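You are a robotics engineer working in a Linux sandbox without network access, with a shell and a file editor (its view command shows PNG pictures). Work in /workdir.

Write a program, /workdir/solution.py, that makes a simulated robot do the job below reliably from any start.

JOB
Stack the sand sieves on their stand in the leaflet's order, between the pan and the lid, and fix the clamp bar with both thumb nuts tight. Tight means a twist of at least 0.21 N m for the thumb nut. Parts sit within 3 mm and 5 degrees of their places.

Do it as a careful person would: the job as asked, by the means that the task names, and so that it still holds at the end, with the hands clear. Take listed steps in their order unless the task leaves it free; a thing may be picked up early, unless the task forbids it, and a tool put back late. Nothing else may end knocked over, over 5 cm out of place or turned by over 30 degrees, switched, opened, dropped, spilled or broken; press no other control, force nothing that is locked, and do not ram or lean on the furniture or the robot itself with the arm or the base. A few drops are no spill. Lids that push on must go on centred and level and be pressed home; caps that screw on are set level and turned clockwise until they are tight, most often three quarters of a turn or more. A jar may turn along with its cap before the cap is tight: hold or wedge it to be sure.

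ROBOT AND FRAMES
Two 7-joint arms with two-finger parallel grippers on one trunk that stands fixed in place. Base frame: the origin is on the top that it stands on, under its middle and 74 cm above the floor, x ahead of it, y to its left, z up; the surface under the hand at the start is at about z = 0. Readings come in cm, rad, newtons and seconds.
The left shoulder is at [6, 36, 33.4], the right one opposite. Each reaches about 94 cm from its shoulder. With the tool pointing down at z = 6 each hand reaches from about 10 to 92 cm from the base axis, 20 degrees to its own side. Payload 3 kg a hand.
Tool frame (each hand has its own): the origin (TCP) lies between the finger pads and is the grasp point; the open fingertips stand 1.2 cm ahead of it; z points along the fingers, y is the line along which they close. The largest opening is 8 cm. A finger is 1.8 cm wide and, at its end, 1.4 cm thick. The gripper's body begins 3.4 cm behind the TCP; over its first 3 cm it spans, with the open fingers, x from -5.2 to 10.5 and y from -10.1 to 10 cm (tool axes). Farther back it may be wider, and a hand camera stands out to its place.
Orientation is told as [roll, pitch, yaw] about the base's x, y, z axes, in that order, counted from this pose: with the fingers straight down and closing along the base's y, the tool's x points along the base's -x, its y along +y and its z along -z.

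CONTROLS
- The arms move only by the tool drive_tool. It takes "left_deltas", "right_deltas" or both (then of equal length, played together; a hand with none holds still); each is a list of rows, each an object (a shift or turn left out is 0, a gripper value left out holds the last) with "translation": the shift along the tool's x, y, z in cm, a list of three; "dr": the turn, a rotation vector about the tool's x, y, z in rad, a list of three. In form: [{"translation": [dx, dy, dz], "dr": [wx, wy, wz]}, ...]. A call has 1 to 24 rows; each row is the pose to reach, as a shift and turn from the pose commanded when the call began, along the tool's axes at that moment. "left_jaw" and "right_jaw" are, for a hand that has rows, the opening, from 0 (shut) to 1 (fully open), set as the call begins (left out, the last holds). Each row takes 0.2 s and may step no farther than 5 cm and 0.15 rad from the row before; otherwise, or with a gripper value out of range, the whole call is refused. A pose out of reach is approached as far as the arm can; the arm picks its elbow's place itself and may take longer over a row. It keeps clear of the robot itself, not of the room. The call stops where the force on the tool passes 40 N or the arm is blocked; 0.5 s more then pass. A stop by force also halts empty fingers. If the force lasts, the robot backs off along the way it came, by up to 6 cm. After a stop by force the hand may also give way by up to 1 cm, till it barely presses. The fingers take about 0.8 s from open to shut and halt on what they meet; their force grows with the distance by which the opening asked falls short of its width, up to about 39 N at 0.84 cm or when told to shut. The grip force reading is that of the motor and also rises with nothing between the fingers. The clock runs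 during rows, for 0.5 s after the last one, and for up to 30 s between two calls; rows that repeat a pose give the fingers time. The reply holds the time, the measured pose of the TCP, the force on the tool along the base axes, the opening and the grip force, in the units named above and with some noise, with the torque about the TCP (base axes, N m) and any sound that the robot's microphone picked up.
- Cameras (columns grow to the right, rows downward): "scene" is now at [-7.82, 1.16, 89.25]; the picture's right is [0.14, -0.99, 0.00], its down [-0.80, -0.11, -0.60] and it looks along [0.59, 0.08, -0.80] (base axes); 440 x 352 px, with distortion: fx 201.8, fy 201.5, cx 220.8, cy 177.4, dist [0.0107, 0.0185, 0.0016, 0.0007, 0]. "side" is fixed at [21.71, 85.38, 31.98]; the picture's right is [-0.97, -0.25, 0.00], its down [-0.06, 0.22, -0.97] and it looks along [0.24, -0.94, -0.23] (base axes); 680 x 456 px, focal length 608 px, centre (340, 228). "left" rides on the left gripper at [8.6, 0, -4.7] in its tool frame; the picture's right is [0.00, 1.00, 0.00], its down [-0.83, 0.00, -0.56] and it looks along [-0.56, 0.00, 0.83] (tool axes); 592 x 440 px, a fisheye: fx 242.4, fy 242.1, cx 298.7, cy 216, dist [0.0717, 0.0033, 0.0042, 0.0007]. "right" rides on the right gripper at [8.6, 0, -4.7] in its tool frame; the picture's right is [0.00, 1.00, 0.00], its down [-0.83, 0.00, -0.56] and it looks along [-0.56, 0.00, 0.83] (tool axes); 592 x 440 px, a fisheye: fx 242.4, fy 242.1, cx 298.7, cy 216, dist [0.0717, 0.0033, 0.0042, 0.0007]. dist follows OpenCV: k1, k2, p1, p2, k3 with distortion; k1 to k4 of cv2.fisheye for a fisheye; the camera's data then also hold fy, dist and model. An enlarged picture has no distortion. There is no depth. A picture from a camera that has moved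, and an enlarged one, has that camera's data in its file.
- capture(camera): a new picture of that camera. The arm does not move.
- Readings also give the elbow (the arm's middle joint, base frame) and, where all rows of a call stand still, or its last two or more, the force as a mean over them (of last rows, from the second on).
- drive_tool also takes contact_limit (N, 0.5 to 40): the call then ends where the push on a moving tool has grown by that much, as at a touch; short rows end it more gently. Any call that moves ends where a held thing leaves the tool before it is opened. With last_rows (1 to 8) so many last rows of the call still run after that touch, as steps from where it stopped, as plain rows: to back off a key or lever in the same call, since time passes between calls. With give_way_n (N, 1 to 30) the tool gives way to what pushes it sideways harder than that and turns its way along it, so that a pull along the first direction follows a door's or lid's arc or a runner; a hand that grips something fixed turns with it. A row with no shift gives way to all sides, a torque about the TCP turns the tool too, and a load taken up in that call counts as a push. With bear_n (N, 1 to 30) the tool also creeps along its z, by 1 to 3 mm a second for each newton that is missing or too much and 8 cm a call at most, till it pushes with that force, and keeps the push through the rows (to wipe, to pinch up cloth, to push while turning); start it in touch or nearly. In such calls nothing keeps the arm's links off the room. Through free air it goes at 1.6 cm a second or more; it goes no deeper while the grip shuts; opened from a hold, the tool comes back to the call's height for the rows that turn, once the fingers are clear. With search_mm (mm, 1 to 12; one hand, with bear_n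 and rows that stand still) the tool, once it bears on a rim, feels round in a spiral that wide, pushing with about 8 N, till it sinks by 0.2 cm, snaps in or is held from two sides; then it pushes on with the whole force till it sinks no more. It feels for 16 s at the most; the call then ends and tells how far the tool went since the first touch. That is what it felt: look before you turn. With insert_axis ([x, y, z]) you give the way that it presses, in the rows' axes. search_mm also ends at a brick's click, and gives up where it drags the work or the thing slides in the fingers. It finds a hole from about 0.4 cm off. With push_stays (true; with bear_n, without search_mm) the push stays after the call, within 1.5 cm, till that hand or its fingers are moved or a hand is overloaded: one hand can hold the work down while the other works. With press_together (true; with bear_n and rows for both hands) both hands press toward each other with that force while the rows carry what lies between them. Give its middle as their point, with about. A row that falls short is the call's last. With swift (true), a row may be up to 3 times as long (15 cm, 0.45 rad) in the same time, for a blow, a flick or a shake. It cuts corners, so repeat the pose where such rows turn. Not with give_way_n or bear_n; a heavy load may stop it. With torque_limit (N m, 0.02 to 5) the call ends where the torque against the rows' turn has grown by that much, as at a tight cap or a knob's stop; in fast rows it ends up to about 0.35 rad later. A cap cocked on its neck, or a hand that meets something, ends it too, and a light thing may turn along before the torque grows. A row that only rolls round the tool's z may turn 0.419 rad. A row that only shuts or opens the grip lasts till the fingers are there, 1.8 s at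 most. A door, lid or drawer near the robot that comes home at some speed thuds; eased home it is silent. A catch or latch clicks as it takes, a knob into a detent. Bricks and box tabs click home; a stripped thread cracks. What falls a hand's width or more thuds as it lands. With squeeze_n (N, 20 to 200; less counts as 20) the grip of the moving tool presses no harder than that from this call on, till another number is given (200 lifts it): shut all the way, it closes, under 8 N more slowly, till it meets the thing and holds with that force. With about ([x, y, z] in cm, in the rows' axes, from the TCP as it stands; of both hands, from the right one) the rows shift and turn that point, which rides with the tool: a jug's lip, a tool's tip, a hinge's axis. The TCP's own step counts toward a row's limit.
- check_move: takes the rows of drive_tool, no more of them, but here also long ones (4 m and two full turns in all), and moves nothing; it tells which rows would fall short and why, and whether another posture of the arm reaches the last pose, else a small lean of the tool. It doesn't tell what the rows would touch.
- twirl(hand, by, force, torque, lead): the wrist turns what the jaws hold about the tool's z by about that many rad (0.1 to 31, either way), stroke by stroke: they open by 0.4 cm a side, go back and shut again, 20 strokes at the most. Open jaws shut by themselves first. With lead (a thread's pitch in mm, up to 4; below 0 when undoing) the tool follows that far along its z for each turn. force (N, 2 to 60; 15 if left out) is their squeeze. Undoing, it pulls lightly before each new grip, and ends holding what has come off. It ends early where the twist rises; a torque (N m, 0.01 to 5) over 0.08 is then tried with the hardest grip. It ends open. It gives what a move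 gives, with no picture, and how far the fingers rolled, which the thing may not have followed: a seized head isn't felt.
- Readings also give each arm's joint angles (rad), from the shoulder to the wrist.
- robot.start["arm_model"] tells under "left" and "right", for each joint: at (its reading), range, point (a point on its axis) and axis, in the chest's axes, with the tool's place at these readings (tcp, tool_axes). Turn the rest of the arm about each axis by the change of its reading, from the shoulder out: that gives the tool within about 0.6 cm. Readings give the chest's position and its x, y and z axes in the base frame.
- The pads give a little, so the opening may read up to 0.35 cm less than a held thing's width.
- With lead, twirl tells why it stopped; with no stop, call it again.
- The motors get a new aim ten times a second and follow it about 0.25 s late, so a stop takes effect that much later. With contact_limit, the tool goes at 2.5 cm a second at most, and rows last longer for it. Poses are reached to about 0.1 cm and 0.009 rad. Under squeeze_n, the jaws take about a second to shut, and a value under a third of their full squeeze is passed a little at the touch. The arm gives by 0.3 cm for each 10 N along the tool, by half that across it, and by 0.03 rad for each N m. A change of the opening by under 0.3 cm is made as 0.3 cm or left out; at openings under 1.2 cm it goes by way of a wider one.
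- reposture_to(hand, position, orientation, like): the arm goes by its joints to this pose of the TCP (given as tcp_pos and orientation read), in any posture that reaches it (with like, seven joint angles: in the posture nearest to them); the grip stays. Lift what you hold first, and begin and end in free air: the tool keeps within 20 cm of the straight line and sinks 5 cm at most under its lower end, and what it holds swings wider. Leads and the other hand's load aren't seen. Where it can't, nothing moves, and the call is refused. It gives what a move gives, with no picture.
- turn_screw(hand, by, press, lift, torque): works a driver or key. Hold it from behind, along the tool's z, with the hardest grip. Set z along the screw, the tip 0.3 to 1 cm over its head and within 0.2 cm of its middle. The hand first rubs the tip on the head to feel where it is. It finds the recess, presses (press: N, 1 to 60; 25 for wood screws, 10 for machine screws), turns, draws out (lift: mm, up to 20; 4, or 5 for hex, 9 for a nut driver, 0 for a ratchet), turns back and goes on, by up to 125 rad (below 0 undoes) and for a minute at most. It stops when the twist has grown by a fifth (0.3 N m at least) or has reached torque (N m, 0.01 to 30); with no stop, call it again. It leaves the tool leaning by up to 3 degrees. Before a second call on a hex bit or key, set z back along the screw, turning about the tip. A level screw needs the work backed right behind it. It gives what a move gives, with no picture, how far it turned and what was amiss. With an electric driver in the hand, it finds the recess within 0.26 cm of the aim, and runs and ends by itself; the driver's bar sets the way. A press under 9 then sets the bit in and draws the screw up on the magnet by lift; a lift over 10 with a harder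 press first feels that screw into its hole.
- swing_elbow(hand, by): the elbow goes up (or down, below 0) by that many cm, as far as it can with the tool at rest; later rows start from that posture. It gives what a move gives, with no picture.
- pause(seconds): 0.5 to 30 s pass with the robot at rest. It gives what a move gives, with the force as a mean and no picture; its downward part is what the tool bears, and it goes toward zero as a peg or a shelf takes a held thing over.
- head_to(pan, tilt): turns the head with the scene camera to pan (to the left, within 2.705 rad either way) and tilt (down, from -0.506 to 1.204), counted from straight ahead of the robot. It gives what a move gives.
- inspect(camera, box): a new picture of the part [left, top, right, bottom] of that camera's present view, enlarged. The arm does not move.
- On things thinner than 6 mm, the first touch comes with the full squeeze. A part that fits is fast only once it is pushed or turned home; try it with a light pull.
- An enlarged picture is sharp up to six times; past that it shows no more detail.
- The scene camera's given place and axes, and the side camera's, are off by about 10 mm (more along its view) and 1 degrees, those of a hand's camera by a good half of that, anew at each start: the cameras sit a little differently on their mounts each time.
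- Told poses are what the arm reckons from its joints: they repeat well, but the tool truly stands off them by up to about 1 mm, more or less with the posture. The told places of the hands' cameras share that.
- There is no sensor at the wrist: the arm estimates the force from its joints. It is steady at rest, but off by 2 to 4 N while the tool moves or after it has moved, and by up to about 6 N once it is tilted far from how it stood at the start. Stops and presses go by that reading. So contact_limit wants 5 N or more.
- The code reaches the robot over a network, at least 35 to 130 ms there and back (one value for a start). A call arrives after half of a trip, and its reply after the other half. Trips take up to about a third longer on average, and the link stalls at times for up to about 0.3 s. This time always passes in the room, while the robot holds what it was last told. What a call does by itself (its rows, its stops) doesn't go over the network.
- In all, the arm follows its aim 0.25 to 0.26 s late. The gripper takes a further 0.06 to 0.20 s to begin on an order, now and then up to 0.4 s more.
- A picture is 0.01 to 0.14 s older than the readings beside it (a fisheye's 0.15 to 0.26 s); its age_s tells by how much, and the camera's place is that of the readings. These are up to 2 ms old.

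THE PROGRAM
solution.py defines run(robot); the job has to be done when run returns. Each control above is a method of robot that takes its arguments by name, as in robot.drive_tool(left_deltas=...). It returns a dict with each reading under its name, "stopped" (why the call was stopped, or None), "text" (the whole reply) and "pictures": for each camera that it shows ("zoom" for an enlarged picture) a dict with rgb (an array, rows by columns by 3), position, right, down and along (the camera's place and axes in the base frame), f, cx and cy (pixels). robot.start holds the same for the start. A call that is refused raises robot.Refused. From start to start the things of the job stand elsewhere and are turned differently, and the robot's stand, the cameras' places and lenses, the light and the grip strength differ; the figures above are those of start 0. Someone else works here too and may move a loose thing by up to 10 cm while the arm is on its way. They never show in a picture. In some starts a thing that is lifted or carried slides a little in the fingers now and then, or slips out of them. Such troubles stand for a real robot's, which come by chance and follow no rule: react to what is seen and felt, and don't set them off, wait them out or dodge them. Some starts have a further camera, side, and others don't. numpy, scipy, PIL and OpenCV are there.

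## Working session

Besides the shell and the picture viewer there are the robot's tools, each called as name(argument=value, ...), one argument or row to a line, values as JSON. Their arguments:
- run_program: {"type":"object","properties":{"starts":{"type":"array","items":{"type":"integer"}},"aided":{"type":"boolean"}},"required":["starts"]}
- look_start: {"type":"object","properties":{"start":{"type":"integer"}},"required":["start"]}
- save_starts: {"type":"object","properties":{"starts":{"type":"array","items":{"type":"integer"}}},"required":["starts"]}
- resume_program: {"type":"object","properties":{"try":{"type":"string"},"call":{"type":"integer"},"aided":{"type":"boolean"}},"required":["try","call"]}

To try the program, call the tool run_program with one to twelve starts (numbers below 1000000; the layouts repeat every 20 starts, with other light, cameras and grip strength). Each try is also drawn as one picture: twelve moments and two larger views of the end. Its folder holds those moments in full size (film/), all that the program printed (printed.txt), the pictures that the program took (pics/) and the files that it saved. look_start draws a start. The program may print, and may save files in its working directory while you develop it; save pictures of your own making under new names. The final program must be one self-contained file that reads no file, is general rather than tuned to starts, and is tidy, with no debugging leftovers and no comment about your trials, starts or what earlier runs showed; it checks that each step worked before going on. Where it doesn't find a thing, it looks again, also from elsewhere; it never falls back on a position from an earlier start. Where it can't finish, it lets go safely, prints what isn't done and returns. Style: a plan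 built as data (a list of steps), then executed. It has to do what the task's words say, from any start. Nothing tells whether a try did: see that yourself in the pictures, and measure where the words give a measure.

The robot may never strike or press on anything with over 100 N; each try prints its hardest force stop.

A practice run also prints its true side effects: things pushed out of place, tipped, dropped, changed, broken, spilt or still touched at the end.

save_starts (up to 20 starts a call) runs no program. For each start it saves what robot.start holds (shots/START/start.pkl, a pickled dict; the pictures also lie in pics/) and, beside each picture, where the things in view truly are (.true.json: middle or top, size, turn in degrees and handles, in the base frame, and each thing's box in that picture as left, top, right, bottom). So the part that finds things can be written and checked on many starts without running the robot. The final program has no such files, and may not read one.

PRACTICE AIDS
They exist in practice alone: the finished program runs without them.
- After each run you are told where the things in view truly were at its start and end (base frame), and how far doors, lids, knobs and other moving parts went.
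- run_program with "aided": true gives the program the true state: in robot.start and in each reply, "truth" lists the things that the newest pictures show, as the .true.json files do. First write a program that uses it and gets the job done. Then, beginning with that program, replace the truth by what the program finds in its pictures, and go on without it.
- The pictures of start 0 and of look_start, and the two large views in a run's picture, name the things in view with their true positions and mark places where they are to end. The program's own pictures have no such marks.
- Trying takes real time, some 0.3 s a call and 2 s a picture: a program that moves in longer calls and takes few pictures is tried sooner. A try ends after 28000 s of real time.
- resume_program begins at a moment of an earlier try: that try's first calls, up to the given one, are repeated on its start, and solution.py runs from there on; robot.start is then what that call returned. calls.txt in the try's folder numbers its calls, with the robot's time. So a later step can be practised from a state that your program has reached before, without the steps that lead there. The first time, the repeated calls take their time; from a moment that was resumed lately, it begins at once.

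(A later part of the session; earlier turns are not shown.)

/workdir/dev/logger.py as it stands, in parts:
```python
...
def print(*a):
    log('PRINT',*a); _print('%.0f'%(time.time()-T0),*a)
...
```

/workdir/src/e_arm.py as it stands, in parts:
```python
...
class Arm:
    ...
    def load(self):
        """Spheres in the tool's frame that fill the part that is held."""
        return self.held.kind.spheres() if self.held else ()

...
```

run_program(
  starts=[0,6,8,10,11,12,14,15],
  aided=true,
)

```text
start 0: the program ran to its end; ended at 1021 s after 719 calls; force stops 0; side effects: none; picture: runs/035_start0/film.png
truly, at the start (base frame, cm): sieve stand middle [34.8, 1.3, 9.6], turned -100.0 degrees; sieve pan middle [27.3, -26.3, 2.1], turned -69.0 degrees; blue sieve middle [45.4, 20.8, 2.2], turned -17.0 degrees; green sieve middle [31.1, 34.3, 2.2], turned -92.0 degrees; yellow sieve middle [43.5, 35.7, 2.2], turned -150.0 degrees; purple sieve middle [30.5, 20.3, 2.2], turned -92.0 degrees; red sieve middle [37.8, 27.0, 2.2], turned -92.0 degrees; sieve lid middle [31.6, -37.5, 2.3], turned -69.0 degrees; clamp bar middle [42.6, -26.9, 2.3], turned -69.0 degrees; thumb nut middle [34.7, -25.1, 1.7], turned -69.0 degrees; thumb nut middle [39.0, -33.6, 1.7], turned -152.0 degrees; sieve leaflet middle [62.6, -6.5, 13.3], turned -90.0 degrees; clamp board middle [35.1, -29.8, 1.0], turned -69.0 degrees; sieve board middle [37.8, 27.0, 0.5], turned -92.0 degrees
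truly, at the end (base frame, cm): sieve stand middle [34.8, 1.3, 9.6], turned -100.0 degrees; sieve pan middle [34.9, 1.3, 3.3], turned 124.0 degrees; blue sieve middle [34.9, 1.3, 5.2], turned 79.0 degrees; green sieve middle [34.9, 1.2, 7.2], turned -100.0 degrees; yellow sieve middle [34.8, 1.3, 9.1], turned 81.0 degrees; purple sieve middle [34.8, 1.3, 11.1], turned 79.0 degrees; red sieve middle [34.9, 1.4, 13.1], turned -100.0 degrees; sieve lid middle [34.9, 1.4, 15.2], turned 126.0 degrees; clamp bar middle [39.0, -18.8, 1.6], turned 154.0 degrees; thumb nut middle [34.7, -25.1, 1.7], turned -69.0 degrees; thumb nut middle [39.0, -33.6, 1.7], turned -152.0 degrees
147 DROP blue sieve [([44.1, 17.3, 2.2], 28.0, 0)] 77
160 Trouble in 'stack the leaflet's sieve no. 1': the blue sieve is not seen in the fingers
379 DROP green sieve [([40.9, 17.3, 2.2], -114.0, 0)] 175
384 Trouble in 'stack the leaflet's sieve no. 2': the green sieve is not seen in the fingers
820 DROP lid [([41.3, -34.3, 3.8], 128.0, 6)] 377
829 Trouble in 'put on the lid': the lid is not seen in the fingers
980   put_back [([31.7, -37.5, 2.3], -166.0, 0)]
1149 DROP clamp bar [([39.0, -18.8, 1.6], 154.0, 180)] 492
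1169 Trouble in 'lay the clamp bar over the studs': the clamp bar is not seen in the fingers
1306 Trouble in 'lay the clamp bar over the studs': the right hand stopped at [ 39.  -18.7   2.2]: stopped in row 3 (right hand): the force on the tool changed by as much as was asked; the commanded pose now lies on the row's line, as far along as the tool got
1523 Trouble in 'lay the clamp bar over the studs': the right hand stopped at [ 39.1 -18.8   2.2]: stopped in row 3 (right hand): the force on the tool changed by as much as was asked; the commanded pose now lies on the row's line, as far along as the tool got
1623 Trouble in 'lay the clamp bar over the studs': the right hand stopped at [ 39.1 -18.7   2.2]: stopped in row 3 (right hand): the force on the tool changed by as much as was asked; the commanded pose now lies on the row's line, as far along as the tool got
1732 Trouble in 'lay the clamp bar over the studs': the right hand stopped at [ 39.1 -18.7   2.2]: stopped in row 3 (right hand): the force on the tool changed by as much as was asked; the commanded pose now lies on the row's line, as far along as the tool got
1742 FAILED 12 lay the clamp bar over the studs

start 6: the program ran to its end; ended at 3221 s after 1607 calls; force stops 0; side effects: none; picture: runs/035_start6/film.png
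truly, at the start (base frame, cm): sieve stand middle [36.6, 1.0, 9.6], turned -63.0 degrees; sieve pan middle [28.5, -25.2, 2.1], turned -77.0 degrees; blue sieve middle [42.6, 20.5, 2.2], turned -80.0 degrees; green sieve middle [27.3, 32.5, 2.2], turned -80.0 degrees; yellow sieve middle [38.8, 34.5, 2.2], turned 95.0 degrees; purple sieve middle [29.8, 18.7, 2.2], turned -80.0 degrees; red sieve middle [35.4, 26.8, 2.2], turned -80.0 degrees; sieve lid middle [31.3, -36.9, 2.3], turned -77.0 degrees; clamp bar middle [43.5, -27.8, 2.3], turned -77.0 degrees; thumb nut middle [36.0, -24.9, 1.7], turned -77.0 degrees; thumb nut middle [38.1, -33.7, 1.7], turned -77.0 degrees; sieve leaflet middle [62.4, 12.3, 13.3], turned -91.0 degrees; clamp board middle [35.8, -29.6, 1.0], turned -77.0 degrees; sieve board middle [35.4, 26.8, 0.5], turned -80.0 degrees
truly, at the end (base frame, cm): sieve stand middle [36.5, 1.1, 9.6], turned -63.0 degrees; sieve pan middle [57.2, -59.4, 2.8], turned -155.0 degrees; blue sieve middle [41.3, 19.7, 2.2], turned -89.0 degrees; green sieve middle [42.3, 9.2, 2.8], turned 14.0 degrees; yellow sieve middle [42.5, 6.2, 2.7], turned -140.0 degrees; purple sieve middle [43.9, 4.6, 2.8], turned 44.0 degrees; red sieve middle [42.8, 13.5, 2.7], turned -77.0 degrees; sieve lid middle [41.8, -13.3, 1.5], turned 81.0 degrees; clamp bar middle [43.5, -27.8, 2.3], turned -77.0 degrees; thumb nut middle [36.0, -24.9, 1.7], turned -77.0 degrees; thumb nut middle [38.1, -33.7, 1.7], turned -77.0 degrees
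3': the yellow sieve is not between the fingers
4398 Trouble in 'stack the leaflet's sieve no. 3': the yellow sieve is not between the fingers
4401 FAILED 8 stack the leaflet's sieve no. 3
4484 Trouble in 'stack the leaflet's sieve no. 4': the purple sieve did not go down onto its seat
4546 Trouble in 'stack the leaflet's sieve no. 4': the purple sieve did not go down onto its seat
4609 Trouble in 'stack the leaflet's sieve no. 4': the purple sieve did not go down onto its seat
4676 Trouble in 'stack the leaflet's sieve no. 4': the purple sieve did not go down onto its seat
4727 Trouble in 'stack the leaflet's sieve no. 4': the purple sieve did not go down onto its seat
4747   put_back [([42.6, 20.4, 8.2], -127.0, 0)]
4751 FAILED 9 stack the leaflet's sieve no. 4
4784 Trouble in 'stack the leaflet's sieve no. 5': the right hand stopped at [34.8 26.9  5.9]: stopped in row 3 (right hand): the force on the tool changed by as much as was asked; the commanded pose now lies on the row's line, as far along as the tool got
4829 Trouble in 'stack the leaflet's sieve no. 5': the left hand stopped at [34.9 26.8  4.5]: stopped in row 3 (left hand): the force on the tool changed by as much as was asked; the commanded pose now lies on the row's line, as far along as the tool got
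4893 DROP red sieve [([42.8, 13.7, 2.8], -77.0, 90)] 1357
4897 Trouble in 'stack the leaflet's sieve no. 5': the red sieve is not seen in the fingers
4977 Trouble in 'stack the leaflet's sieve no. 5': the left hand stopped at [43.3 13.8  6.4]: stopped in row 3 (left hand): the force on the tool changed by as much as was asked; the commanded pose now lies on the row's line, as far along as the tool got
5054 Trouble in 'stack the leaflet's sieve no. 5': the right hand stopped at [43.3 13.6  6.3]: stopped in row 3 (right hand): the force on the tool changed by as much as was asked; the commanded pose now lies on the row's line, as far along as the tool got
5060 FAILED 10 stack the leaflet's sieve no. 5
5083 Trouble in 'put on the lid': the lid is not between the fingers
5132 DROP lid [([41.7, -13.3, 1.5], -73.0, 3)] 1481
5137 Trouble in 'put on the lid': the lid is not seen in the fingers
5268 Trouble in 'put on the lid': the lid did not go down onto its seat
5311 Trouble in 'put on the lid': the lid did not go down onto its seat
5363 Trouble in 'put on the lid': the lid did not go down onto its seat
5395   put_back [([41.8, -13.3, 1.5], 81.0, 3)]
5404 FAILED 11 put on the lid
5404 done False 1594

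start 8: the program ran to its end; ended at 1279 s after 809 calls; force stops 0; side effects: none; picture: runs/035_start8/film.png
truly, at the start (base frame, cm): sieve stand middle [30.1, 4.2, 9.6], turned 39.0 degrees; sieve pan middle [22.4, -21.6, 2.1], turned -67.0 degrees; blue sieve middle [38.2, 24.2, 2.2], turned -163.0 degrees; green sieve middle [25.3, 37.8, 2.2], turned -98.0 degrees; yellow sieve middle [38.3, 36.5, 2.2], turned -98.0 degrees; purple sieve middle [23.4, 23.9, 2.2], turned -98.0 degrees; red sieve middle [31.3, 29.9, 2.2], turned -98.0 degrees; sieve lid middle [27.0, -32.7, 2.3], turned -67.0 degrees; clamp bar middle [37.7, -21.7, 2.3], turned -67.0 degrees; thumb nut middle [29.7, -20.2, 1.7], turned -67.0 degrees; thumb nut middle [33.2, -28.5, 1.7], turned -67.0 degrees; sieve leaflet middle [58.1, 5.1, 13.3], turned -90.0 degrees; sieve board middle [31.3, 29.9, 0.5], turned -98.0 degrees; clamp board middle [30.3, -24.8, 1.0], turned -67.0 degrees
truly, at the end (base frame, cm): sieve stand middle [30.1, 4.2, 9.6], turned 39.0 degrees; sieve pan middle [30.1, 4.1, 3.3], turned 9.0 degrees; blue sieve middle [30.2, 4.1, 5.2], turned -141.0 degrees; green sieve middle [30.2, 4.1, 7.2], turned 38.0 degrees; yellow sieve middle [30.2, 4.2, 9.2], turned 39.0 degrees; purple sieve middle [30.1, 4.2, 11.2], turned 40.0 degrees; red sieve middle [30.1, 4.2, 13.2], turned -95.0 degrees; sieve lid middle [27.8, -8.6, 1.6], turned -93.0 degrees; clamp bar middle [37.4, -21.3, 2.3], turned -68.0 degrees; thumb nut middle [29.8, -20.2, 1.7], turned -67.0 degrees; thumb nut middle [33.2, -28.5, 1.7], turned -67.0 degrees
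72 DROP pan [([31.8, -14.5, 3.3], 68.0, 30)] 37
82 Trouble in 'set the pan on the stand': the pan is not seen in the fingers
227   put_back [([22.4, -21.6, 2.1], 138.0, 0)]
309 Trouble in 'set the pan on the stand': the right arm fell short of [ 22.3 -21.5   3. ]
697 DROP yellow sieve [([36.9, 18.9, 2.2], -28.0, 0)] 301
703 Trouble in 'stack the leaflet's sieve no. 3': the yellow sieve is not seen in the fingers
844 Trouble in 'stack the leaflet's sieve no. 3': the left hand stopped at [36.9 18.9 10.5]: stopped in row 3 (left hand): the held thing left the tool; the commanded pose is now the measured one
1174 Trouble in 'stack the leaflet's sieve no. 5': the left arm stopped at [40.  26.1 14.4]: stopped (left hand): the held thing left the tool; the commanded pose is now the measured one
1337 DROP red sieve [([43.1, 14.4, 1.8], -2.0, 170)] 526
1342 Trouble in 'stack the leaflet's sieve no. 5': the red sieve is not seen in the fingers
1569   hand_over [([31.9, 23.9, 50.0], -39.0, 4)]
1688 DROP lid [([27.8, -8.6, 1.6], -93.0, 136)] 635
1699 Trouble in 'put on the lid': the lid is not seen in the fingers
1812 Trouble in 'put on the lid': the right hand stopped at [27.2 -9.1  2.4]: stopped in row 3 (right hand): the force on the tool changed by as much as was asked; the commanded pose now lies on the row's line, as far along as the tool got
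1934 Trouble in 'put on the lid': the lid is not between the fingers
2052 Trouble in 'put on the lid': the lid is not between the fingers
2169 Trouble in 'put on the lid': the lid is not between the fingers
2175 FAILED 11 put on the lid
2175 done False 790

start 10: the program ran to its end; ended at 1109 s after 762 calls; force stops 0; side effects: none; picture: runs/035_start10/film.png
truly, at the start (base frame, cm): sieve stand middle [24.7, 1.2, 9.6], turned 120.0 degrees; sieve pan middle [24.9, -20.7, 2.1], turned -82.0 degrees; blue sieve middle [36.3, 21.0, 2.2], turned -96.0 degrees; green sieve middle [25.0, 36.8, 2.2], turned -96.0 degrees; yellow sieve middle [37.9, 35.9, 2.2], turned -96.0 degrees; purple sieve middle [23.4, 22.9, 2.2], turned -96.0 degrees; red sieve middle [31.2, 29.1, 2.2], turned -96.0 degrees; sieve lid middle [26.6, -32.6, 2.3], turned -82.0 degrees; clamp bar middle [39.6, -24.7, 2.3], turned -82.0 degrees; thumb nut middle [33.6, -20.7, 1.7], turned -108.0 degrees; thumb nut middle [33.7, -30.1, 1.7], turned -82.0 degrees; sieve leaflet middle [57.5, -2.3, 13.3], turned -90.0 degrees; sieve board middle [31.2, 29.1, 0.5], turned -96.0 degrees; clamp board middle [31.7, -25.8, 1.0], turned -82.0 degrees
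truly, at the end (base frame, cm): sieve stand middle [24.7, 1.2, 9.6], turned 120.0 degrees; sieve pan middle [24.7, 1.2, 3.3], turned -112.0 degrees; blue sieve middle [24.7, 1.2, 5.2], turned -94.0 degrees; green sieve middle [24.7, 1.2, 7.2], turned 136.0 degrees; yellow sieve middle [24.7, 1.2, 9.2], turned -60.0 degrees; purple sieve middle [36.0, 43.5, 1.3], turned -158.0 degrees; red sieve middle [24.7, 1.1, 11.2], turned -60.0 degrees; sieve lid middle [24.7, 1.1, 13.2], turned 91.0 degrees; clamp bar middle [39.6, -24.7, 2.3], turned -82.0 degrees; thumb nut middle [33.6, -20.7, 1.7], turned -108.0 degrees; thumb nut middle [33.7, -30.1, 1.7], turned -82.0 degrees; clamp board middle [31.7, -25.8, 1.0], turned -82.0 degrees; sieve leaflet middle [57.5, -2.3, 13.3], turned -90.0 degrees; sieve board middle [31.2, 29.1, 0.5], turned -96.0 degrees
63 DROP pan [([34.1, -14.2, 2.1], 38.0, 0)] 34
70 Trouble in 'set the pan on the stand': the pan is not seen in the fingers
316 DROP blue sieve [([28.3, 10.5, 1.3], -21.0, 0)] 137
321 Trouble in 'stack the leaflet's sieve no. 1': the blue sieve is not seen in the fingers
610 DROP green sieve [([37.2, 28.2, 2.2], -158.0, 0)] 253
617 Trouble in 'stack the leaflet's sieve no. 2': the green sieve is not seen in the fingers
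839 DROP yellow sieve [([29.9, 14.2, 1.3], 24.0, 0)] 333
846 Trouble in 'stack the leaflet's sieve no. 3': the yellow sieve is not seen in the fingers
1092 Trouble in 'stack the leaflet's sieve no. 4': the left arm stopped at [25.8 17.9 10.5]: stopped (left hand): the arm was blocked (arm near the robot's body); the commanded pose is now the measured one
1100 Trouble in 'stack the leaflet's sieve no. 4': the left arm stopped at [27.4 17.7 10.5]: stopped (left hand): the arm was blocked (arm near the robot's body); the commanded pose is now the measured one
1109 Trouble in 'stack the leaflet's sieve no. 4': the left arm stopped at [27.5 17.7 10.5]: stopped (left hand): the arm was blocked (arm near the robot's body); the commanded pose is now the measured one
1118 Trouble in 'stack the leaflet's sieve no. 4': the left arm stopped at [27.5 17.7 10.5]: stopped (left hand): the arm was blocked (arm near the robot's body); the commanded pose is now the measured one
1127 Trouble in 'stack the leaflet's sieve no. 4': the left arm stopped at [27.9 17.6 10.6]: stopped (left hand): the arm was blocked (arm near the robot's body); the commanded pose is now the measured one
1160 FAILED 9 stack the leaflet's sieve no. 4
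1311 DROP lid [([28.8, -15.4, 2.3], 19.0, 0)] 517
1317 Trouble in 'put on the lid': the lid is not seen in the fingers
1477 Trouble in 'put on the lid': the right arm found no clear route to [ 28.7 -15.4  10.5]
1607 Trouble in 'put on the lid': the right hand stopped at [ 28.6 -15.5   7. ]: stopped in row 2 (right hand): the arm was blocked (arm near the robot's body); the commanded pose is now the measured one
1756 Trouble in 'put on the lid': the right arm found no clear route to [ 28.7 -15.4  10.5]
1955 done False 704

start 11: the program ran to its end; ended at 2090 s after 1234 calls; force stops 2, the hardest at 40 N; side effects: sv nut1 was dropped, not set down; sv pan was dropped, not set down; sv bar was dropped, not set down; picture: runs/035_start11/film.png
truly, at the start (base frame, cm): sieve stand middle [32.7, -1.0, 9.6], turned -101.0 degrees; sieve pan middle [28.7, -21.1, 2.1], turned -81.0 degrees; blue sieve middle [43.1, 20.6, 2.2], turned -86.0 degrees; green sieve middle [28.2, 32.6, 2.2], turned -31.0 degrees; yellow sieve middle [43.7, 34.1, 2.2], turned 9.0 degrees; purple sieve middle [30.1, 20.1, 2.2], turned -86.0 degrees; red sieve middle [36.5, 27.6, 2.2], turned -86.0 degrees; sieve lid middle [29.8, -34.0, 2.3], turned 9.0 degrees; clamp bar middle [43.4, -25.0, 2.3], turned -81.0 degrees; thumb nut middle [36.1, -21.5, 1.7], turned -81.0 degrees; thumb nut middle [37.5, -30.4, 1.7], turned -81.0 degrees; sieve leaflet middle [62.7, -0.6, 13.3], turned -91.0 degrees; sieve board middle [36.5, 27.6, 0.5], turned -86.0 degrees; clamp board middle [35.5, -26.2, 1.0], turned -81.0 degrees
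truly, at the end (base frame, cm): sieve stand middle [32.7, -1.0, 9.6], turned -101.0 degrees; sieve pan middle [32.7, -1.1, 3.3], turned 65.0 degrees; blue sieve middle [32.7, -1.1, 5.2], turned -102.0 degrees; green sieve middle [32.7, -1.0, 7.2], turned 72.0 degrees; yellow sieve middle [32.7, -1.0, 9.1], turned -112.0 degrees; purple sieve middle [32.7, -1.0, 11.1], turned -111.0 degrees; red sieve middle [32.7, -1.1, 13.1], turned 74.0 degrees; sieve lid middle [32.8, -1.1, 15.2], turned 89.0 degrees; clamp bar middle [32.8, -1.0, 17.3], turned 78.0 degrees; thumb nut middle [31.5, -6.9, 18.8], turned 79.0 degrees; thumb nut middle [32.3, -13.0, 0.8], turned 52.0 degrees
1.3], -38.0, 180)] 395
1026 Trouble in 'stack the leaflet's sieve no. 3': the yellow sieve is not seen in the fingers
1145 Trouble in 'stack the leaflet's sieve no. 3': the left hand stopped at [34.9 11.   2.5]: stopped in row 3 (left hand): the force on the tool changed by as much as was asked; the commanded pose now lies on the row's line, as far along as the tool got
1365   hand_over [([32.0, 11.9, 50.2], 154.0, 1)]
1507 DROP purple sieve [([34.2, 12.2, 1.3], -60.0, 0)] 559
1513 Trouble in 'stack the leaflet's sieve no. 4': the purple sieve is not seen in the fingers
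1740 Trouble in 'stack the leaflet's sieve no. 5': the left arm stopped at [40.6 25.7 12.6]: stopped (left hand): the held thing left the tool; the commanded pose is now the measured one
1907 DROP red sieve [([41.7, 12.8, 1.3], 116.0, 0)] 690
1919 Trouble in 'stack the leaflet's sieve no. 5': the red sieve is not seen in the fingers
2154 DROP lid [([33.8, -18.2, 2.7], 149.0, 11)] 786
2160 Trouble in 'put on the lid': the lid is not seen in the fingers
2301 Trouble in 'put on the lid': the right arm fell short of [ 28.6 -21.2   3.2]
2357   put_back [([29.9, 20.2, 2.3], -98.0, 0)]
2594 DROP clamp bar [([40.5, -17.6, 1.6], -14.0, 0)] 924
2615 Trouble in 'lay the clamp bar over the studs': the clamp bar is not seen in the fingers
3143 Trouble in 'screw on the second thumb nut': the right arm stopped at [ 37.6 -25.7  14.9]: stopped (right hand): the held thing left the tool; the commanded pose is now the measured one
3260 DROP thumb nut [([31.6, -6.9, 18.8], 79.0, 0), ([32.3, -13.0, 0.8], 52.0, 180)] 1099
3273 Trouble in 'screw on the second thumb nut': the thumb nut is not seen in the fingers
3361 Trouble in 'screw on the second thumb nut': the right hand stopped at [ 32.4 -13.   10.1]: stopped in row 1 (right hand): the force on the tool changed by as much as was asked; the commanded pose now lies on the row's line, as far along as the tool got
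3475 Trouble in 'screw on the second thumb nut': the right hand stopped at [ 32.3 -13.    2.1]: stopped in row 4 (right hand): the force on the tool passed its limit at 40 N (the readings are from after the stop); the commanded pose is now the measured one
3566 Trouble in 'screw on the second thumb nut': the right hand stopped at [ 32.4 -13.2   2.2]: stopped in row 4 (right hand): the force on the tool passed its limit at 40 N (the readings are from after the stop); the commanded pose is now the measured one
3571 FAILED 15 screw on the second thumb nut

start 12: the program ran to its end; ended at 2103 s after 1035 calls; force stops 0; side effects: none; picture: runs/035_start12/film.png
truly, at the start (base frame, cm): sieve stand middle [33.7, 1.8, 9.6], turned -91.0 degrees; sieve pan middle [30.2, -23.0, 2.1], turned -92.0 degrees; blue sieve middle [43.0, 19.3, 2.2], turned -94.0 degrees; green sieve middle [31.2, 34.8, 2.2], turned -94.0 degrees; yellow sieve middle [46.0, 32.2, 2.2], turned -77.0 degrees; purple sieve middle [30.1, 20.8, 2.2], turned -94.0 degrees; red sieve middle [37.6, 27.3, 2.2], turned -94.0 degrees; sieve lid middle [29.7, -35.0, 2.3], turned -92.0 degrees; clamp bar middle [43.9, -29.6, 2.3], turned -92.0 degrees; thumb nut middle [37.4, -24.8, 1.7], turned -92.0 degrees; thumb nut middle [37.1, -33.8, 1.7], turned -92.0 degrees; sieve leaflet middle [63.0, -0.5, 13.3], turned -90.0 degrees; sieve board middle [37.6, 27.3, 0.5], turned -94.0 degrees
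truly, at the end (base frame, cm): sieve stand middle [33.7, 1.7, 9.6], turned -92.0 degrees; sieve pan middle [33.7, 1.7, 3.3], turned 105.0 degrees; blue sieve middle [33.7, 1.6, 5.2], turned -90.0 degrees; green sieve middle [33.7, 1.7, 7.2], turned 88.0 degrees; yellow sieve middle [33.7, 1.7, 9.1], turned 88.0 degrees; purple sieve middle [33.7, 1.8, 11.1], turned 97.0 degrees; red sieve middle [33.7, 1.8, 13.1], turned -92.0 degrees; sieve lid middle [33.7, 1.7, 15.2], turned 166.0 degrees; clamp bar middle [33.7, 1.7, 17.3], turned 88.0 degrees; thumb nut middle [52.0, 10.9, 0.8], turned -113.0 degrees; thumb nut middle [33.5, -4.3, 18.8], turned 87.0 degrees
150 DROP blue sieve [([42.8, 16.9, 2.2], -28.0, 0)] 74
160 Trouble in 'stack the leaflet's sieve no. 1': the blue sieve is not seen in the fingers
358 Trouble in 'stack the leaflet's sieve no. 2': the left hand stopped at [31.1 34.7 10.5]: stopped in row 3 (left hand): the held thing left the tool; the commanded pose is now the measured one
595 DROP yellow sieve [([44.7, 25.1, 2.2], 29.0, 0)] 245
601 Trouble in 'stack the leaflet's sieve no. 3': the yellow sieve is not seen in the fingers
962 DROP lid [([38.6, -28.9, 2.3], 46.0, 0)] 414
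973 Trouble in 'put on the lid': the lid is not seen in the fingers
1179 DROP clamp bar [([40.2, -18.8, 1.6], 89.0, 0)] 495
1200 Trouble in 'lay the clamp bar over the studs': the clamp bar is not seen in the fingers
1350 DROP thumb nut [([52.0, 10.9, 0.8], -113.0, 0), ([37.1, -33.8, 1.7], -92.0, 0)] 580
1371 Trouble in 'screw on the first thumb nut': the thumb nut is not seen in the fingers
2321 Trouble in 'screw on the second thumb nut': no hand can take the thumb nut from where it lies to its place
2521 Trouble in 'screw on the second thumb nut': no hand can take the thumb nut from where it lies to its place
2877 Trouble in 'screw on the second thumb nut': no hand can take the thumb nut from where it lies to its place
3384 Trouble in 'screw on the second thumb nut': no hand got over the thumb nut
3559 Trouble in 'screw on the second thumb nut': no hand can take the thumb nut from where it lies to its place
3565 FAILED 15 screw on the second thumb nut

start 14: the program ran to its end; ended at 2338 s after 1290 calls; force stops 0; side effects: none; picture: runs/035_start14/film.png
truly, at the start (base frame, cm): sieve stand middle [37.4, 2.7, 9.6], turned -74.0 degrees; sieve pan middle [30.6, -17.8, 2.1], turned -101.0 degrees; blue sieve middle [43.7, 26.1, 2.2], turned -95.0 degrees; green sieve middle [32.2, 41.8, 2.2], turned -95.0 degrees; yellow sieve middle [45.1, 41.1, 2.2], turned -95.0 degrees; purple sieve middle [30.8, 27.9, 2.2], turned -95.0 degrees; red sieve middle [38.5, 34.2, 2.2], turned -95.0 degrees; sieve lid middle [28.3, -29.5, 2.3], turned -101.0 degrees; clamp bar middle [43.2, -26.4, 2.3], turned -101.0 degrees; thumb nut middle [37.2, -22.1, 1.7], turned -85.0 degrees; thumb nut middle [35.7, -29.5, 1.7], turned -101.0 degrees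; sieve board middle [38.5, 34.2, 0.5], turned -95.0 degrees; sieve leaflet middle [63.0, 4.5, 13.3], turned -90.0 degrees; clamp board middle [35.4, -24.8, 1.0], turned -101.0 degrees
truly, at the end (base frame, cm): sieve stand middle [37.4, 2.7, 9.6], turned -74.0 degrees; sieve pan middle [37.4, 2.6, 3.3], turned -91.0 degrees; blue sieve middle [29.6, 6.8, 2.7], turned -76.0 degrees; green sieve middle [37.5, 2.6, 5.2], turned 113.0 degrees; yellow sieve middle [37.5, 2.7, 7.2], turned -74.0 degrees; purple sieve middle [37.5, 2.7, 9.2], turned -76.0 degrees; red sieve middle [37.5, 2.7, 11.2], turned -73.0 degrees; sieve lid middle [37.5, 2.7, 13.2], turned 110.0 degrees; clamp bar middle [43.3, -26.5, 2.3], turned -103.0 degrees; thumb nut middle [37.2, -22.1, 1.7], turned -85.0 degrees; thumb nut middle [35.7, -29.5, 1.7], turned -101.0 degrees; sieve leaflet middle [63.0, 4.5, 13.3], turned -90.0 degrees; clamp board middle [35.4, -24.8, 1.0], turned -101.0 degrees; sieve board middle [38.5, 34.2, 0.5], turned -95.0 degrees
64 DROP pan [([39.5, -19.9, 3.1], -22.0, 23)] 34
70 Trouble in 'set the pan on the stand': the pan is not seen in the fingers
225   put_back [([30.6, -17.8, 2.1], 154.0, 0)]
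409 DROP blue sieve [([29.6, 6.7, 2.7], -77.0, 90)] 164
414 Trouble in 'stack the leaflet's sieve no. 1': the blue sieve is not seen in the fingers
1036 Trouble in 'stack the leaflet's sieve no. 1': no hand got over the blue sieve
1736 Trouble in 'stack the leaflet's sieve no. 1': no hand got over the blue sieve
2401 Trouble in 'stack the leaflet's sieve no. 1': no hand got over the blue sieve
2947 Trouble in 'stack the leaflet's sieve no. 1': no hand got over the blue sieve
2958 FAILED 6 stack the leaflet's sieve no. 1
3073 DROP yellow sieve [([44.4, 35.9, 2.2], 29.0, 0)] 874
3081 Trouble in 'stack the leaflet's sieve no. 3': the yellow sieve is not seen in the fingers
3271 DROP purple sieve [([44.5, 19.0, 1.4], -31.0, 3)] 967
3281 Trouble in 'stack the leaflet's sieve no. 4': the purple sieve is not seen in the fingers
3406 Trouble in 'stack the leaflet's sieve no. 4': no hand got over the purple sieve
3568 DROP red sieve [([40.5, 22.5, 2.2], -28.0, 0)] 1091
3575 Trouble in 'stack the leaflet's sieve no. 5': the red sieve is not seen in the fingers
3742 Trouble in 'put on the lid': the right hand stopped at [ 28.2 -29.5  10.8]: stopped in row 3 (right hand): the held thing left the tool; the commanded pose is now the measured one
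3846 DROP lid [([35.7, -13.4, 2.3], -165.0, 0)] 1221
3852 Trouble in 'put on the lid': the lid is not seen in the fingers
3971 done False 1279

start 15: the program ran to its end; ended at 1668 s after 1065 calls; force stops 0; side effects: none; picture: runs/035_start15/film.png
truly, at the start (base frame, cm): sieve stand middle [32.8, -2.6, 9.6], turned -97.0 degrees; sieve pan middle [30.0, -21.6, 2.1], turned -99.0 degrees; blue sieve middle [42.1, 15.8, 2.2], turned -98.0 degrees; green sieve middle [31.1, 31.9, 2.2], turned -98.0 degrees; yellow sieve middle [44.1, 30.7, 2.2], turned -98.0 degrees; purple sieve middle [29.3, 18.1, 2.2], turned -98.0 degrees; red sieve middle [37.1, 24.1, 2.2], turned -98.0 degrees; sieve lid middle [26.7, -33.4, 2.3], turned -109.0 degrees; clamp bar middle [42.8, -29.8, 2.3], turned -99.0 degrees; thumb nut middle [37.0, -24.2, 1.7], turned -99.0 degrees; thumb nut middle [35.5, -33.1, 1.7], turned -99.0 degrees; sieve leaflet middle [61.9, 2.6, 13.3], turned -90.0 degrees; sieve board middle [37.1, 24.1, 0.5], turned -98.0 degrees; clamp board middle [34.9, -28.5, 1.0], turned -99.0 degrees
truly, at the end (base frame, cm): sieve stand middle [32.8, -2.6, 9.6], turned -97.0 degrees; sieve pan middle [32.8, -2.6, 3.3], turned 5.0 degrees; blue sieve middle [32.9, -2.7, 5.2], turned -96.0 degrees; green sieve middle [32.9, -2.7, 7.2], turned -98.0 degrees; yellow sieve middle [32.9, -2.6, 9.1], turned -98.0 degrees; purple sieve middle [32.9, -2.6, 11.1], turned -119.0 degrees; red sieve middle [32.9, -2.7, 13.1], turned -98.0 degrees; sieve lid middle [32.8, -2.6, 15.2], turned -112.0 degrees; clamp bar middle [39.9, -13.5, 0.7], turned -180.0 degrees; thumb nut middle [37.0, -24.3, 1.7], turned -99.0 degrees; thumb nut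 middle [35.5, -33.1, 1.7], turned -99.0 degrees
84 DROP pan [([34.3, -15.5, 1.9], 50.0, 17)] 41
89 Trouble in 'set the pan on the stand': the pan is not seen in the fingers
258   put_back [([30.1, -21.6, 2.1], 170.0, 0)]
342 Trouble in 'set the pan on the stand': the pan is not between the fingers
652 DROP green sieve [([37.4, 12.3, 2.2], 154.0, 0)] 261
657 Trouble in 'stack the leaflet's sieve no. 2': the green sieve is not seen in the fingers
962 DROP purple sieve [([33.7, 9.5, 1.3], -171.0, 0)] 389
972 Trouble in 'stack the leaflet's sieve no. 4': the purple sieve is not seen in the fingers
1284 DROP lid [([33.0, -24.7, 2.7], -4.0, 11)] 520
1291 Trouble in 'put on the lid': the lid is not seen in the fingers
1478 Trouble in 'put on the lid': no hand got over the lid
1629   put_back [([27.9, -23.8, 2.3], 74.0, 0)]
1635 Trouble in 'put on the lid': the right arm stopped at [ 30.  -21.2  10.1]: stopped (right hand): the arm was blocked (arm near the robot's body); the commanded pose is now the measured one
1874 DROP clamp bar [([39.9, -13.5, 0.7], -180.0, 0)] 704
1895 Trouble in 'lay the clamp bar over the studs': the clamp bar is not seen in the fingers
2118 Trouble in 'lay the clamp bar over the studs': the clamp bar is nowhere to be seen
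2342 Trouble in 'lay the clamp bar over the studs': the clamp bar is nowhere to be seen
2558 Trouble in 'lay the clamp bar over the studs': the clamp bar is nowhere to be seen
2790 Trouble in 'lay the clamp bar over the studs': the clamp bar is nowhere to be seen
2797 FAILED 12 lay the clamp bar over the studs
```

```bash
cd /workdir; grep -n "blocked" runs/035_start{10,15,6}/log.txt | cut -c1-330 | head -20; echo; grep -n -B8 -m1 "blocked" runs/035_start10/log.txt | cut -c1-420
```

```text
runs/035_start10/log.txt:612:1092 423 reposture_to {'hand': 'left', 'position': [36.57, 24.4, 13.27], 'orientation': [0.09, 0.37, -2.45], 'like': [0.77, -0.24, -0.51, 2.96, -1.33, 0.37, -0.95]} -> t631.6 p[25.85, 17.93, 10.52] o[0.103, 0.209, 2.376] q[ 1.44  0.01 -1.13  2.88 -2.1  -0.23 -1.48] F[-1.8, -0.6, -0.2] T[0.25, -0.19, 
runs/035_start10/log.txt:613:1092 PRINT Trouble in 'stack the leaflet's sieve no. 4': the left arm stopped at [25.8 17.9 10.5]: stopped (left hand): the arm was blocked (arm near the robot's body); the commanded pose is now the measured one
runs/035_start10/log.txt:616:1100 426 reposture_to {'hand': 'left', 'position': [34.8, 20.36, 11.96], 'orientation': [-0.15, 0.32, 2.7], 'like': [0.99, -0.15, -0.71, 2.92, -1.62, 0.19, -1.7]} -> t637.3 p[27.43, 17.73, 10.48] o[0.068, 0.234, 2.417] q[ 1.42  0.   -1.11  2.88 -2.04 -0.17 -1.51] F[-1.0, -1.3, 0.4] T[0.29, -0.23, -0.
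runs/035_start10/log.txt:617:1100 PRINT Trouble in 'stack the leaflet's sieve no. 4': the left arm stopped at [27.4 17.7 10.5]: stopped (left hand): the arm was blocked (arm near the robot's body); the commanded pose is now the measured one
runs/035_start10/log.txt:623:1109 429 reposture_to {'hand': 'left', 'position': [28.76, 17.34, 10.72], 'orientation': [0.08, 0.25, 2.57], 'like': [1.37, -0.02, -1.08, 2.88, -1.93, -0.14, -1.49]} -> t642.9 p[27.5, 17.68, 10.52] o[0.068, 0.236, 2.417] q[ 1.42  0.   -1.11  2.87 -2.04 -0.18 -1.51] F[-1.5, -1.4, 0.1] T[0.24, -0.26, -
runs/035_start10/log.txt:624:1109 PRINT Trouble in 'stack the leaflet's sieve no. 4': the left arm stopped at [27.5 17.7 10.5]: stopped (left hand): the arm was blocked (arm near the robot's body); the commanded pose is now the measured one
runs/035_start10/log.txt:627:1118 432 reposture_to {'hand': 'left', 'position': [32.65, 20.07, 12.01], 'orientation': [-0.04, 0.31, 2.77], 'like': [0.88, -0.17, -0.64, 2.97, -1.62, 0.1, -1.67]} -> t648.3 p[27.49, 17.68, 10.51] o[0.068, 0.236, 2.417] q[ 1.41 -0.   -1.11  2.88 -2.03 -0.17 -1.52] F[-1.6, -0.8, -0.2] T[0.14, -0.23, 
runs/035_start10/log.txt:628:1118 PRINT Trouble in 'stack the leaflet's sieve no. 4': the left arm stopped at [27.5 17.7 10.5]: stopped (left hand): the arm was blocked (arm near the robot's body); the commanded pose is now the measured one
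runs/035_start10/log.txt:631:1127 435 reposture_to {'hand': 'left', 'position': [34.65, 20.12, 11.67], 'orientation': [0.0, 0.28, 3.01], 'like': [0.94, -0.12, -0.69, 2.94, -1.43, 0.11, -1.62]} -> t653.8 p[27.86, 17.63, 10.55] o[0.064, 0.239, 2.445] q[ 1.41 -0.   -1.1   2.87 -2.04 -0.17 -1.48] F[-0.7, -1.4, -0.2] T[0.38, -0.25, 0
runs/035_start10/log.txt:632:1127 PRINT Trouble in 'stack the leaflet's sieve no. 4': the left arm stopped at [27.9 17.6 10.6]: stopped (left hand): the arm was blocked (arm near the robot's body); the commanded pose is now the measured one
runs/035_start10/log.txt:635:1141 436 reposture_to {'hand': 'left', 'position': [36.08, 16.64, 11.32], 'orientation': [0.07, 0.24, -3.09], 'like': [1.09, -0.04, -0.72, 2.89, -1.06, 0.07, -1.67]} -> t660.1 p[29.21, 16.75, 10.63] o[0.063, 0.255, 2.548] q[ 1.41 -0.01 -1.09  2.88 -1.88 -0.13 -1.52] F[-2.0, -0.4, -0.2] T[0.13, -0.11,
runs/035_start10/log.txt:876:1607 598 drive_tool {'right_deltas': ([0.0, 0.0, 7.04], [0.0, 0.0, 0.0], 3), 'contact_limit': 10} -> t922.7 p[28.61, -15.47, 6.98] o[-0.003, -0.007, -2.793] q[-0.59  0.1   1.16  2.97 -0.55  0.16 -2.38] F[1.0, -1.7, 0.6] T[0.25, 0.12, -0.02] w3.8 g0.0 ['stops so far: 7', "stopped in row 2 (right hand)
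runs/035_start10/log.txt:877:1607 PRINT Trouble in 'put on the lid': the right hand stopped at [ 28.6 -15.5   7. ]: stopped in row 2 (right hand): the arm was blocked (arm near the robot's body); the commanded pose is now the measured one
runs/035_start15/log.txt:884:1635 625 reposture_to {'hand': 'right', 'position': [31.35, -21.86, 10.47], 'orientation': [-0.11, 0.23, -3.0], 'like': [1.03, -0.04, -0.9, 2.9, -1.93, -0.1, -1.23]} -> t1003.9 p[30.05, -21.2, 10.07] o[-0.056, 0.218, -2.592] q[ 1.2   0.03 -1.02  2.86 -2.06 -0.18 -1.44] F[1.0, -0.5, 0.8] T[0.35, 0.2, 
runs/035_start15/log.txt:885:1635 PRINT Trouble in 'put on the lid': the right arm stopped at [ 30.  -21.2  10.1]: stopped (right hand): the arm was blocked (arm near the robot's body); the commanded pose is now the measured one

604-1076 419 drive_tool {'left_deltas': ([0, 0, 0], [0], 5), 'left_jaw': 0.0} -> t623.8 p[23.44, 22.88, 3.14] o[0.002, 0.0, 0.976] q[ 0.59  0.27 -0.25  2.83 -2.22 -0.08 -2.73] F[-0.9, -0.5, 1.0] T[0.1, -0.16, 0.11] w5.42 g36.9 []
605-1078 420 drive_tool {'left_deltas': ([-0.02, 0.0, -7.39], [0.0, 0.0, 0.0], 3)} -> t625.2 p[23.42, 22.9, 10.56] o[0.002, 0.002, 0.977] q[ 1.84  0.14 -1.34  2.77 -2.74 -0.37 -2.04] F[-1.5, -0.9, -0.5] T[0.19, -0.17, -0.09] w5.42 g37.2 []
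606-1082 420 reposture_to {'hand': 'left', 'position': [30.09, 18.6, 11.4], 'orientation': [0.24, 0.16, -3.05], 'like': [1.1, -0.07, -0.92, 2.96, -1.67, -0.14, -1.21]} REFUSED it found no way there; nothing moved
607-1084 421 reposture_to {'hand': 'left', 'position': [24.68, 18.43, 10.23], 'orientation': [0.06, 0.19, 2.09], 'like': [1.47, 0.04, -1.13, 2.86, -2.21, -0.25, -1.62]} -> t628.2 p[24.69, 18.39, 10.29] o[0.059, 0.195, 2.091] q[ 1.48  0.04 -1.13  2.86 -2.21 -0.25 -1.61] F[-0.6, -0.1, -0.9] T[0.1, -0.08, -0.06] w5.42 g36.6 []
608-1085 421 reposture_to {'hand': 'left', 'position': [30.09, 18.6, 11.4], 'orientation': [0.24, 0.16, -3.05], 'like': [1.1, -0.07, -0.92, 2.96, -1.67, -0.14, -1.21]} REFUSED it found no way there; nothing moved
609-1085 421 reposture_to {'hand': 'left', 'position': [27.19, 17.75, 10.8], 'orientation': [0.16, 0.21, 2.66], 'like': [1.29, -0.02, -1.03, 2.91, -1.94, -0.19, -1.41]} REFUSED it found no way there; nothing moved
610-1087 422 reposture_to {'hand': 'left', 'position': [25.85, 17.91, 10.53], 'orientation': [0.11, 0.21, 2.38], 'like': [1.38, 0.01, -1.08, 2.88, -2.08, -0.22, -1.51]} -> t629.3 p[25.8, 17.94, 10.52] o[0.103, 0.209, 2.379] q[ 1.44  0.01 -1.13  2.88 -2.1  -0.22 -1.48] F[-2.3, -0.6, -0.1] T[0.24, -0.2, -0.05] w5.42 g37.1 []
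611-1087 422 reposture_to {'hand': 'left', 'position': [27.19, 17.75, 10.8], 'orientation': [0.16, 0.21, 2.66], 'like': [1.29, -0.02, -1.03, 2.91, -1.94, -0.19, -1.41]} REFUSED it found no way there; nothing moved
612:1092 423 reposture_to {'hand': 'left', 'position': [36.57, 24.4, 13.27], 'orientation': [0.09, 0.37, -2.45], 'like': [0.77, -0.24, -0.51, 2.96, -1.33, 0.37, -0.95]} -> t631.6 p[25.85, 17.93, 10.52] o[0.103, 0.209, 2.376] q[ 1.44  0.01 -1.13  2.88 -2.1  -0.23 -1.48] F[-1.8, -0.6, -0.2] T[0.25, -0.19, -0.04] w5.42 g36.8 ['stops so far: 1', "stopped (left hand): the arm was blocked (arm near the robot's body); the c
```

```bash
cd /workdir && cat dev/t_body3.py | head -60; grep -c "blocked" runs/0[23]*/log.txt | grep -v ":0"; python3 - <<'EOF'
import pickle,numpy as np
np.set_printoptions(precision=2,suppress=True)
s=pickle.load(open('shots/0/start.pkl','rb'))
m=s['arm_model']['left']
for k in m: print(k,np.array(m[k]))
EOF
```

```text
from util import *
import re
g=src(); globals().update({k:v for k,v in g.items() if not k.startswith('__')})
Q={'left':[],'right':[]}
for f in sorted(glob.glob('/workdir/runs/03[1-4]_*/log.txt')):
    sn=glob.glob(f.replace('log.txt','snap_1.pkl.gz'))
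    if not sn: continue
    st=snapof(sn[0])['start']; ch={s:Chain(st['arm_model'][s],pose(st['chest position'],np.array(st['chest axes']).T)) for s in Q}
    for l in open(f):
        m=re.search(r' q\[([^\]]*)\]',l)
        if not m: continue
        side='left' if ("'left_deltas'" in l or "'hand': 'left'" in l) else 'right'
        q=np.array(m.group(1).split(),float); c=ch[side]; L=c.links(q)
        d=[np.linalg.norm(carry(L[4],c.wrist+a*7.5*c.axes[5])-carry(L[0],c.shoulder+b*7.5*c.axes[1])) for a in (-1,1) for b in (-1,1)]
        Q[side].append(d+['blocked' in l])
    
for s in Q:
    A=np.array(Q[s],float); print(s,len(A),ch[s].axes[1],ch[s].axes[5]); print(np.percentile(A[A[:,4]==0,:4],[0,0.1,0.5,1,5],0)); print('blocked',A[A[:,4]==1])
runs/029_start3/log.txt:10
runs/031_start1/log.txt:10
runs/032_start1/log.txt:2
runs/032_start13/log.txt:2
runs/033_start6/log.txt:1
runs/035_start10/log.txt:13
runs/035_start15/log.txt:2
at [ 0.07 -0.01 -0.01  2.06 -0.    1.09  0.05]
range [[-2.86  2.86]
 [-1.73  1.73]
 [-2.86  2.86]
 [ 0.1   3.04]
 [-2.86  2.86]
 [-0.58  3.12]
 [-3.65  2.08]]
point [[ 6.   36.    0.  ]
 [ 6.   36.    0.  ]
 [ 5.64 36.02 31.6 ]
 [13.88 35.57 31.69]
 [51.67 33.5  21.18]
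 [51.67 33.5  21.18]
 [60.46 33.03 10.48]]
axis [[ 0.    0.   -1.  ]
 [ 0.07  1.    0.  ]
 [ 0.01 -0.   -1.  ]
 [ 0.05  1.   -0.  ]
 [-0.88  0.05  0.46]
 [ 0.06  1.    0.  ]
 [-0.   -0.    1.  ]]
slides [False False False False False False False]
tcp [60.46 33.04  0.48]
tool_axes [[-1.  0. -0.]
 [ 0.  1.  0.]
 [ 0.  0. -1.]]
```

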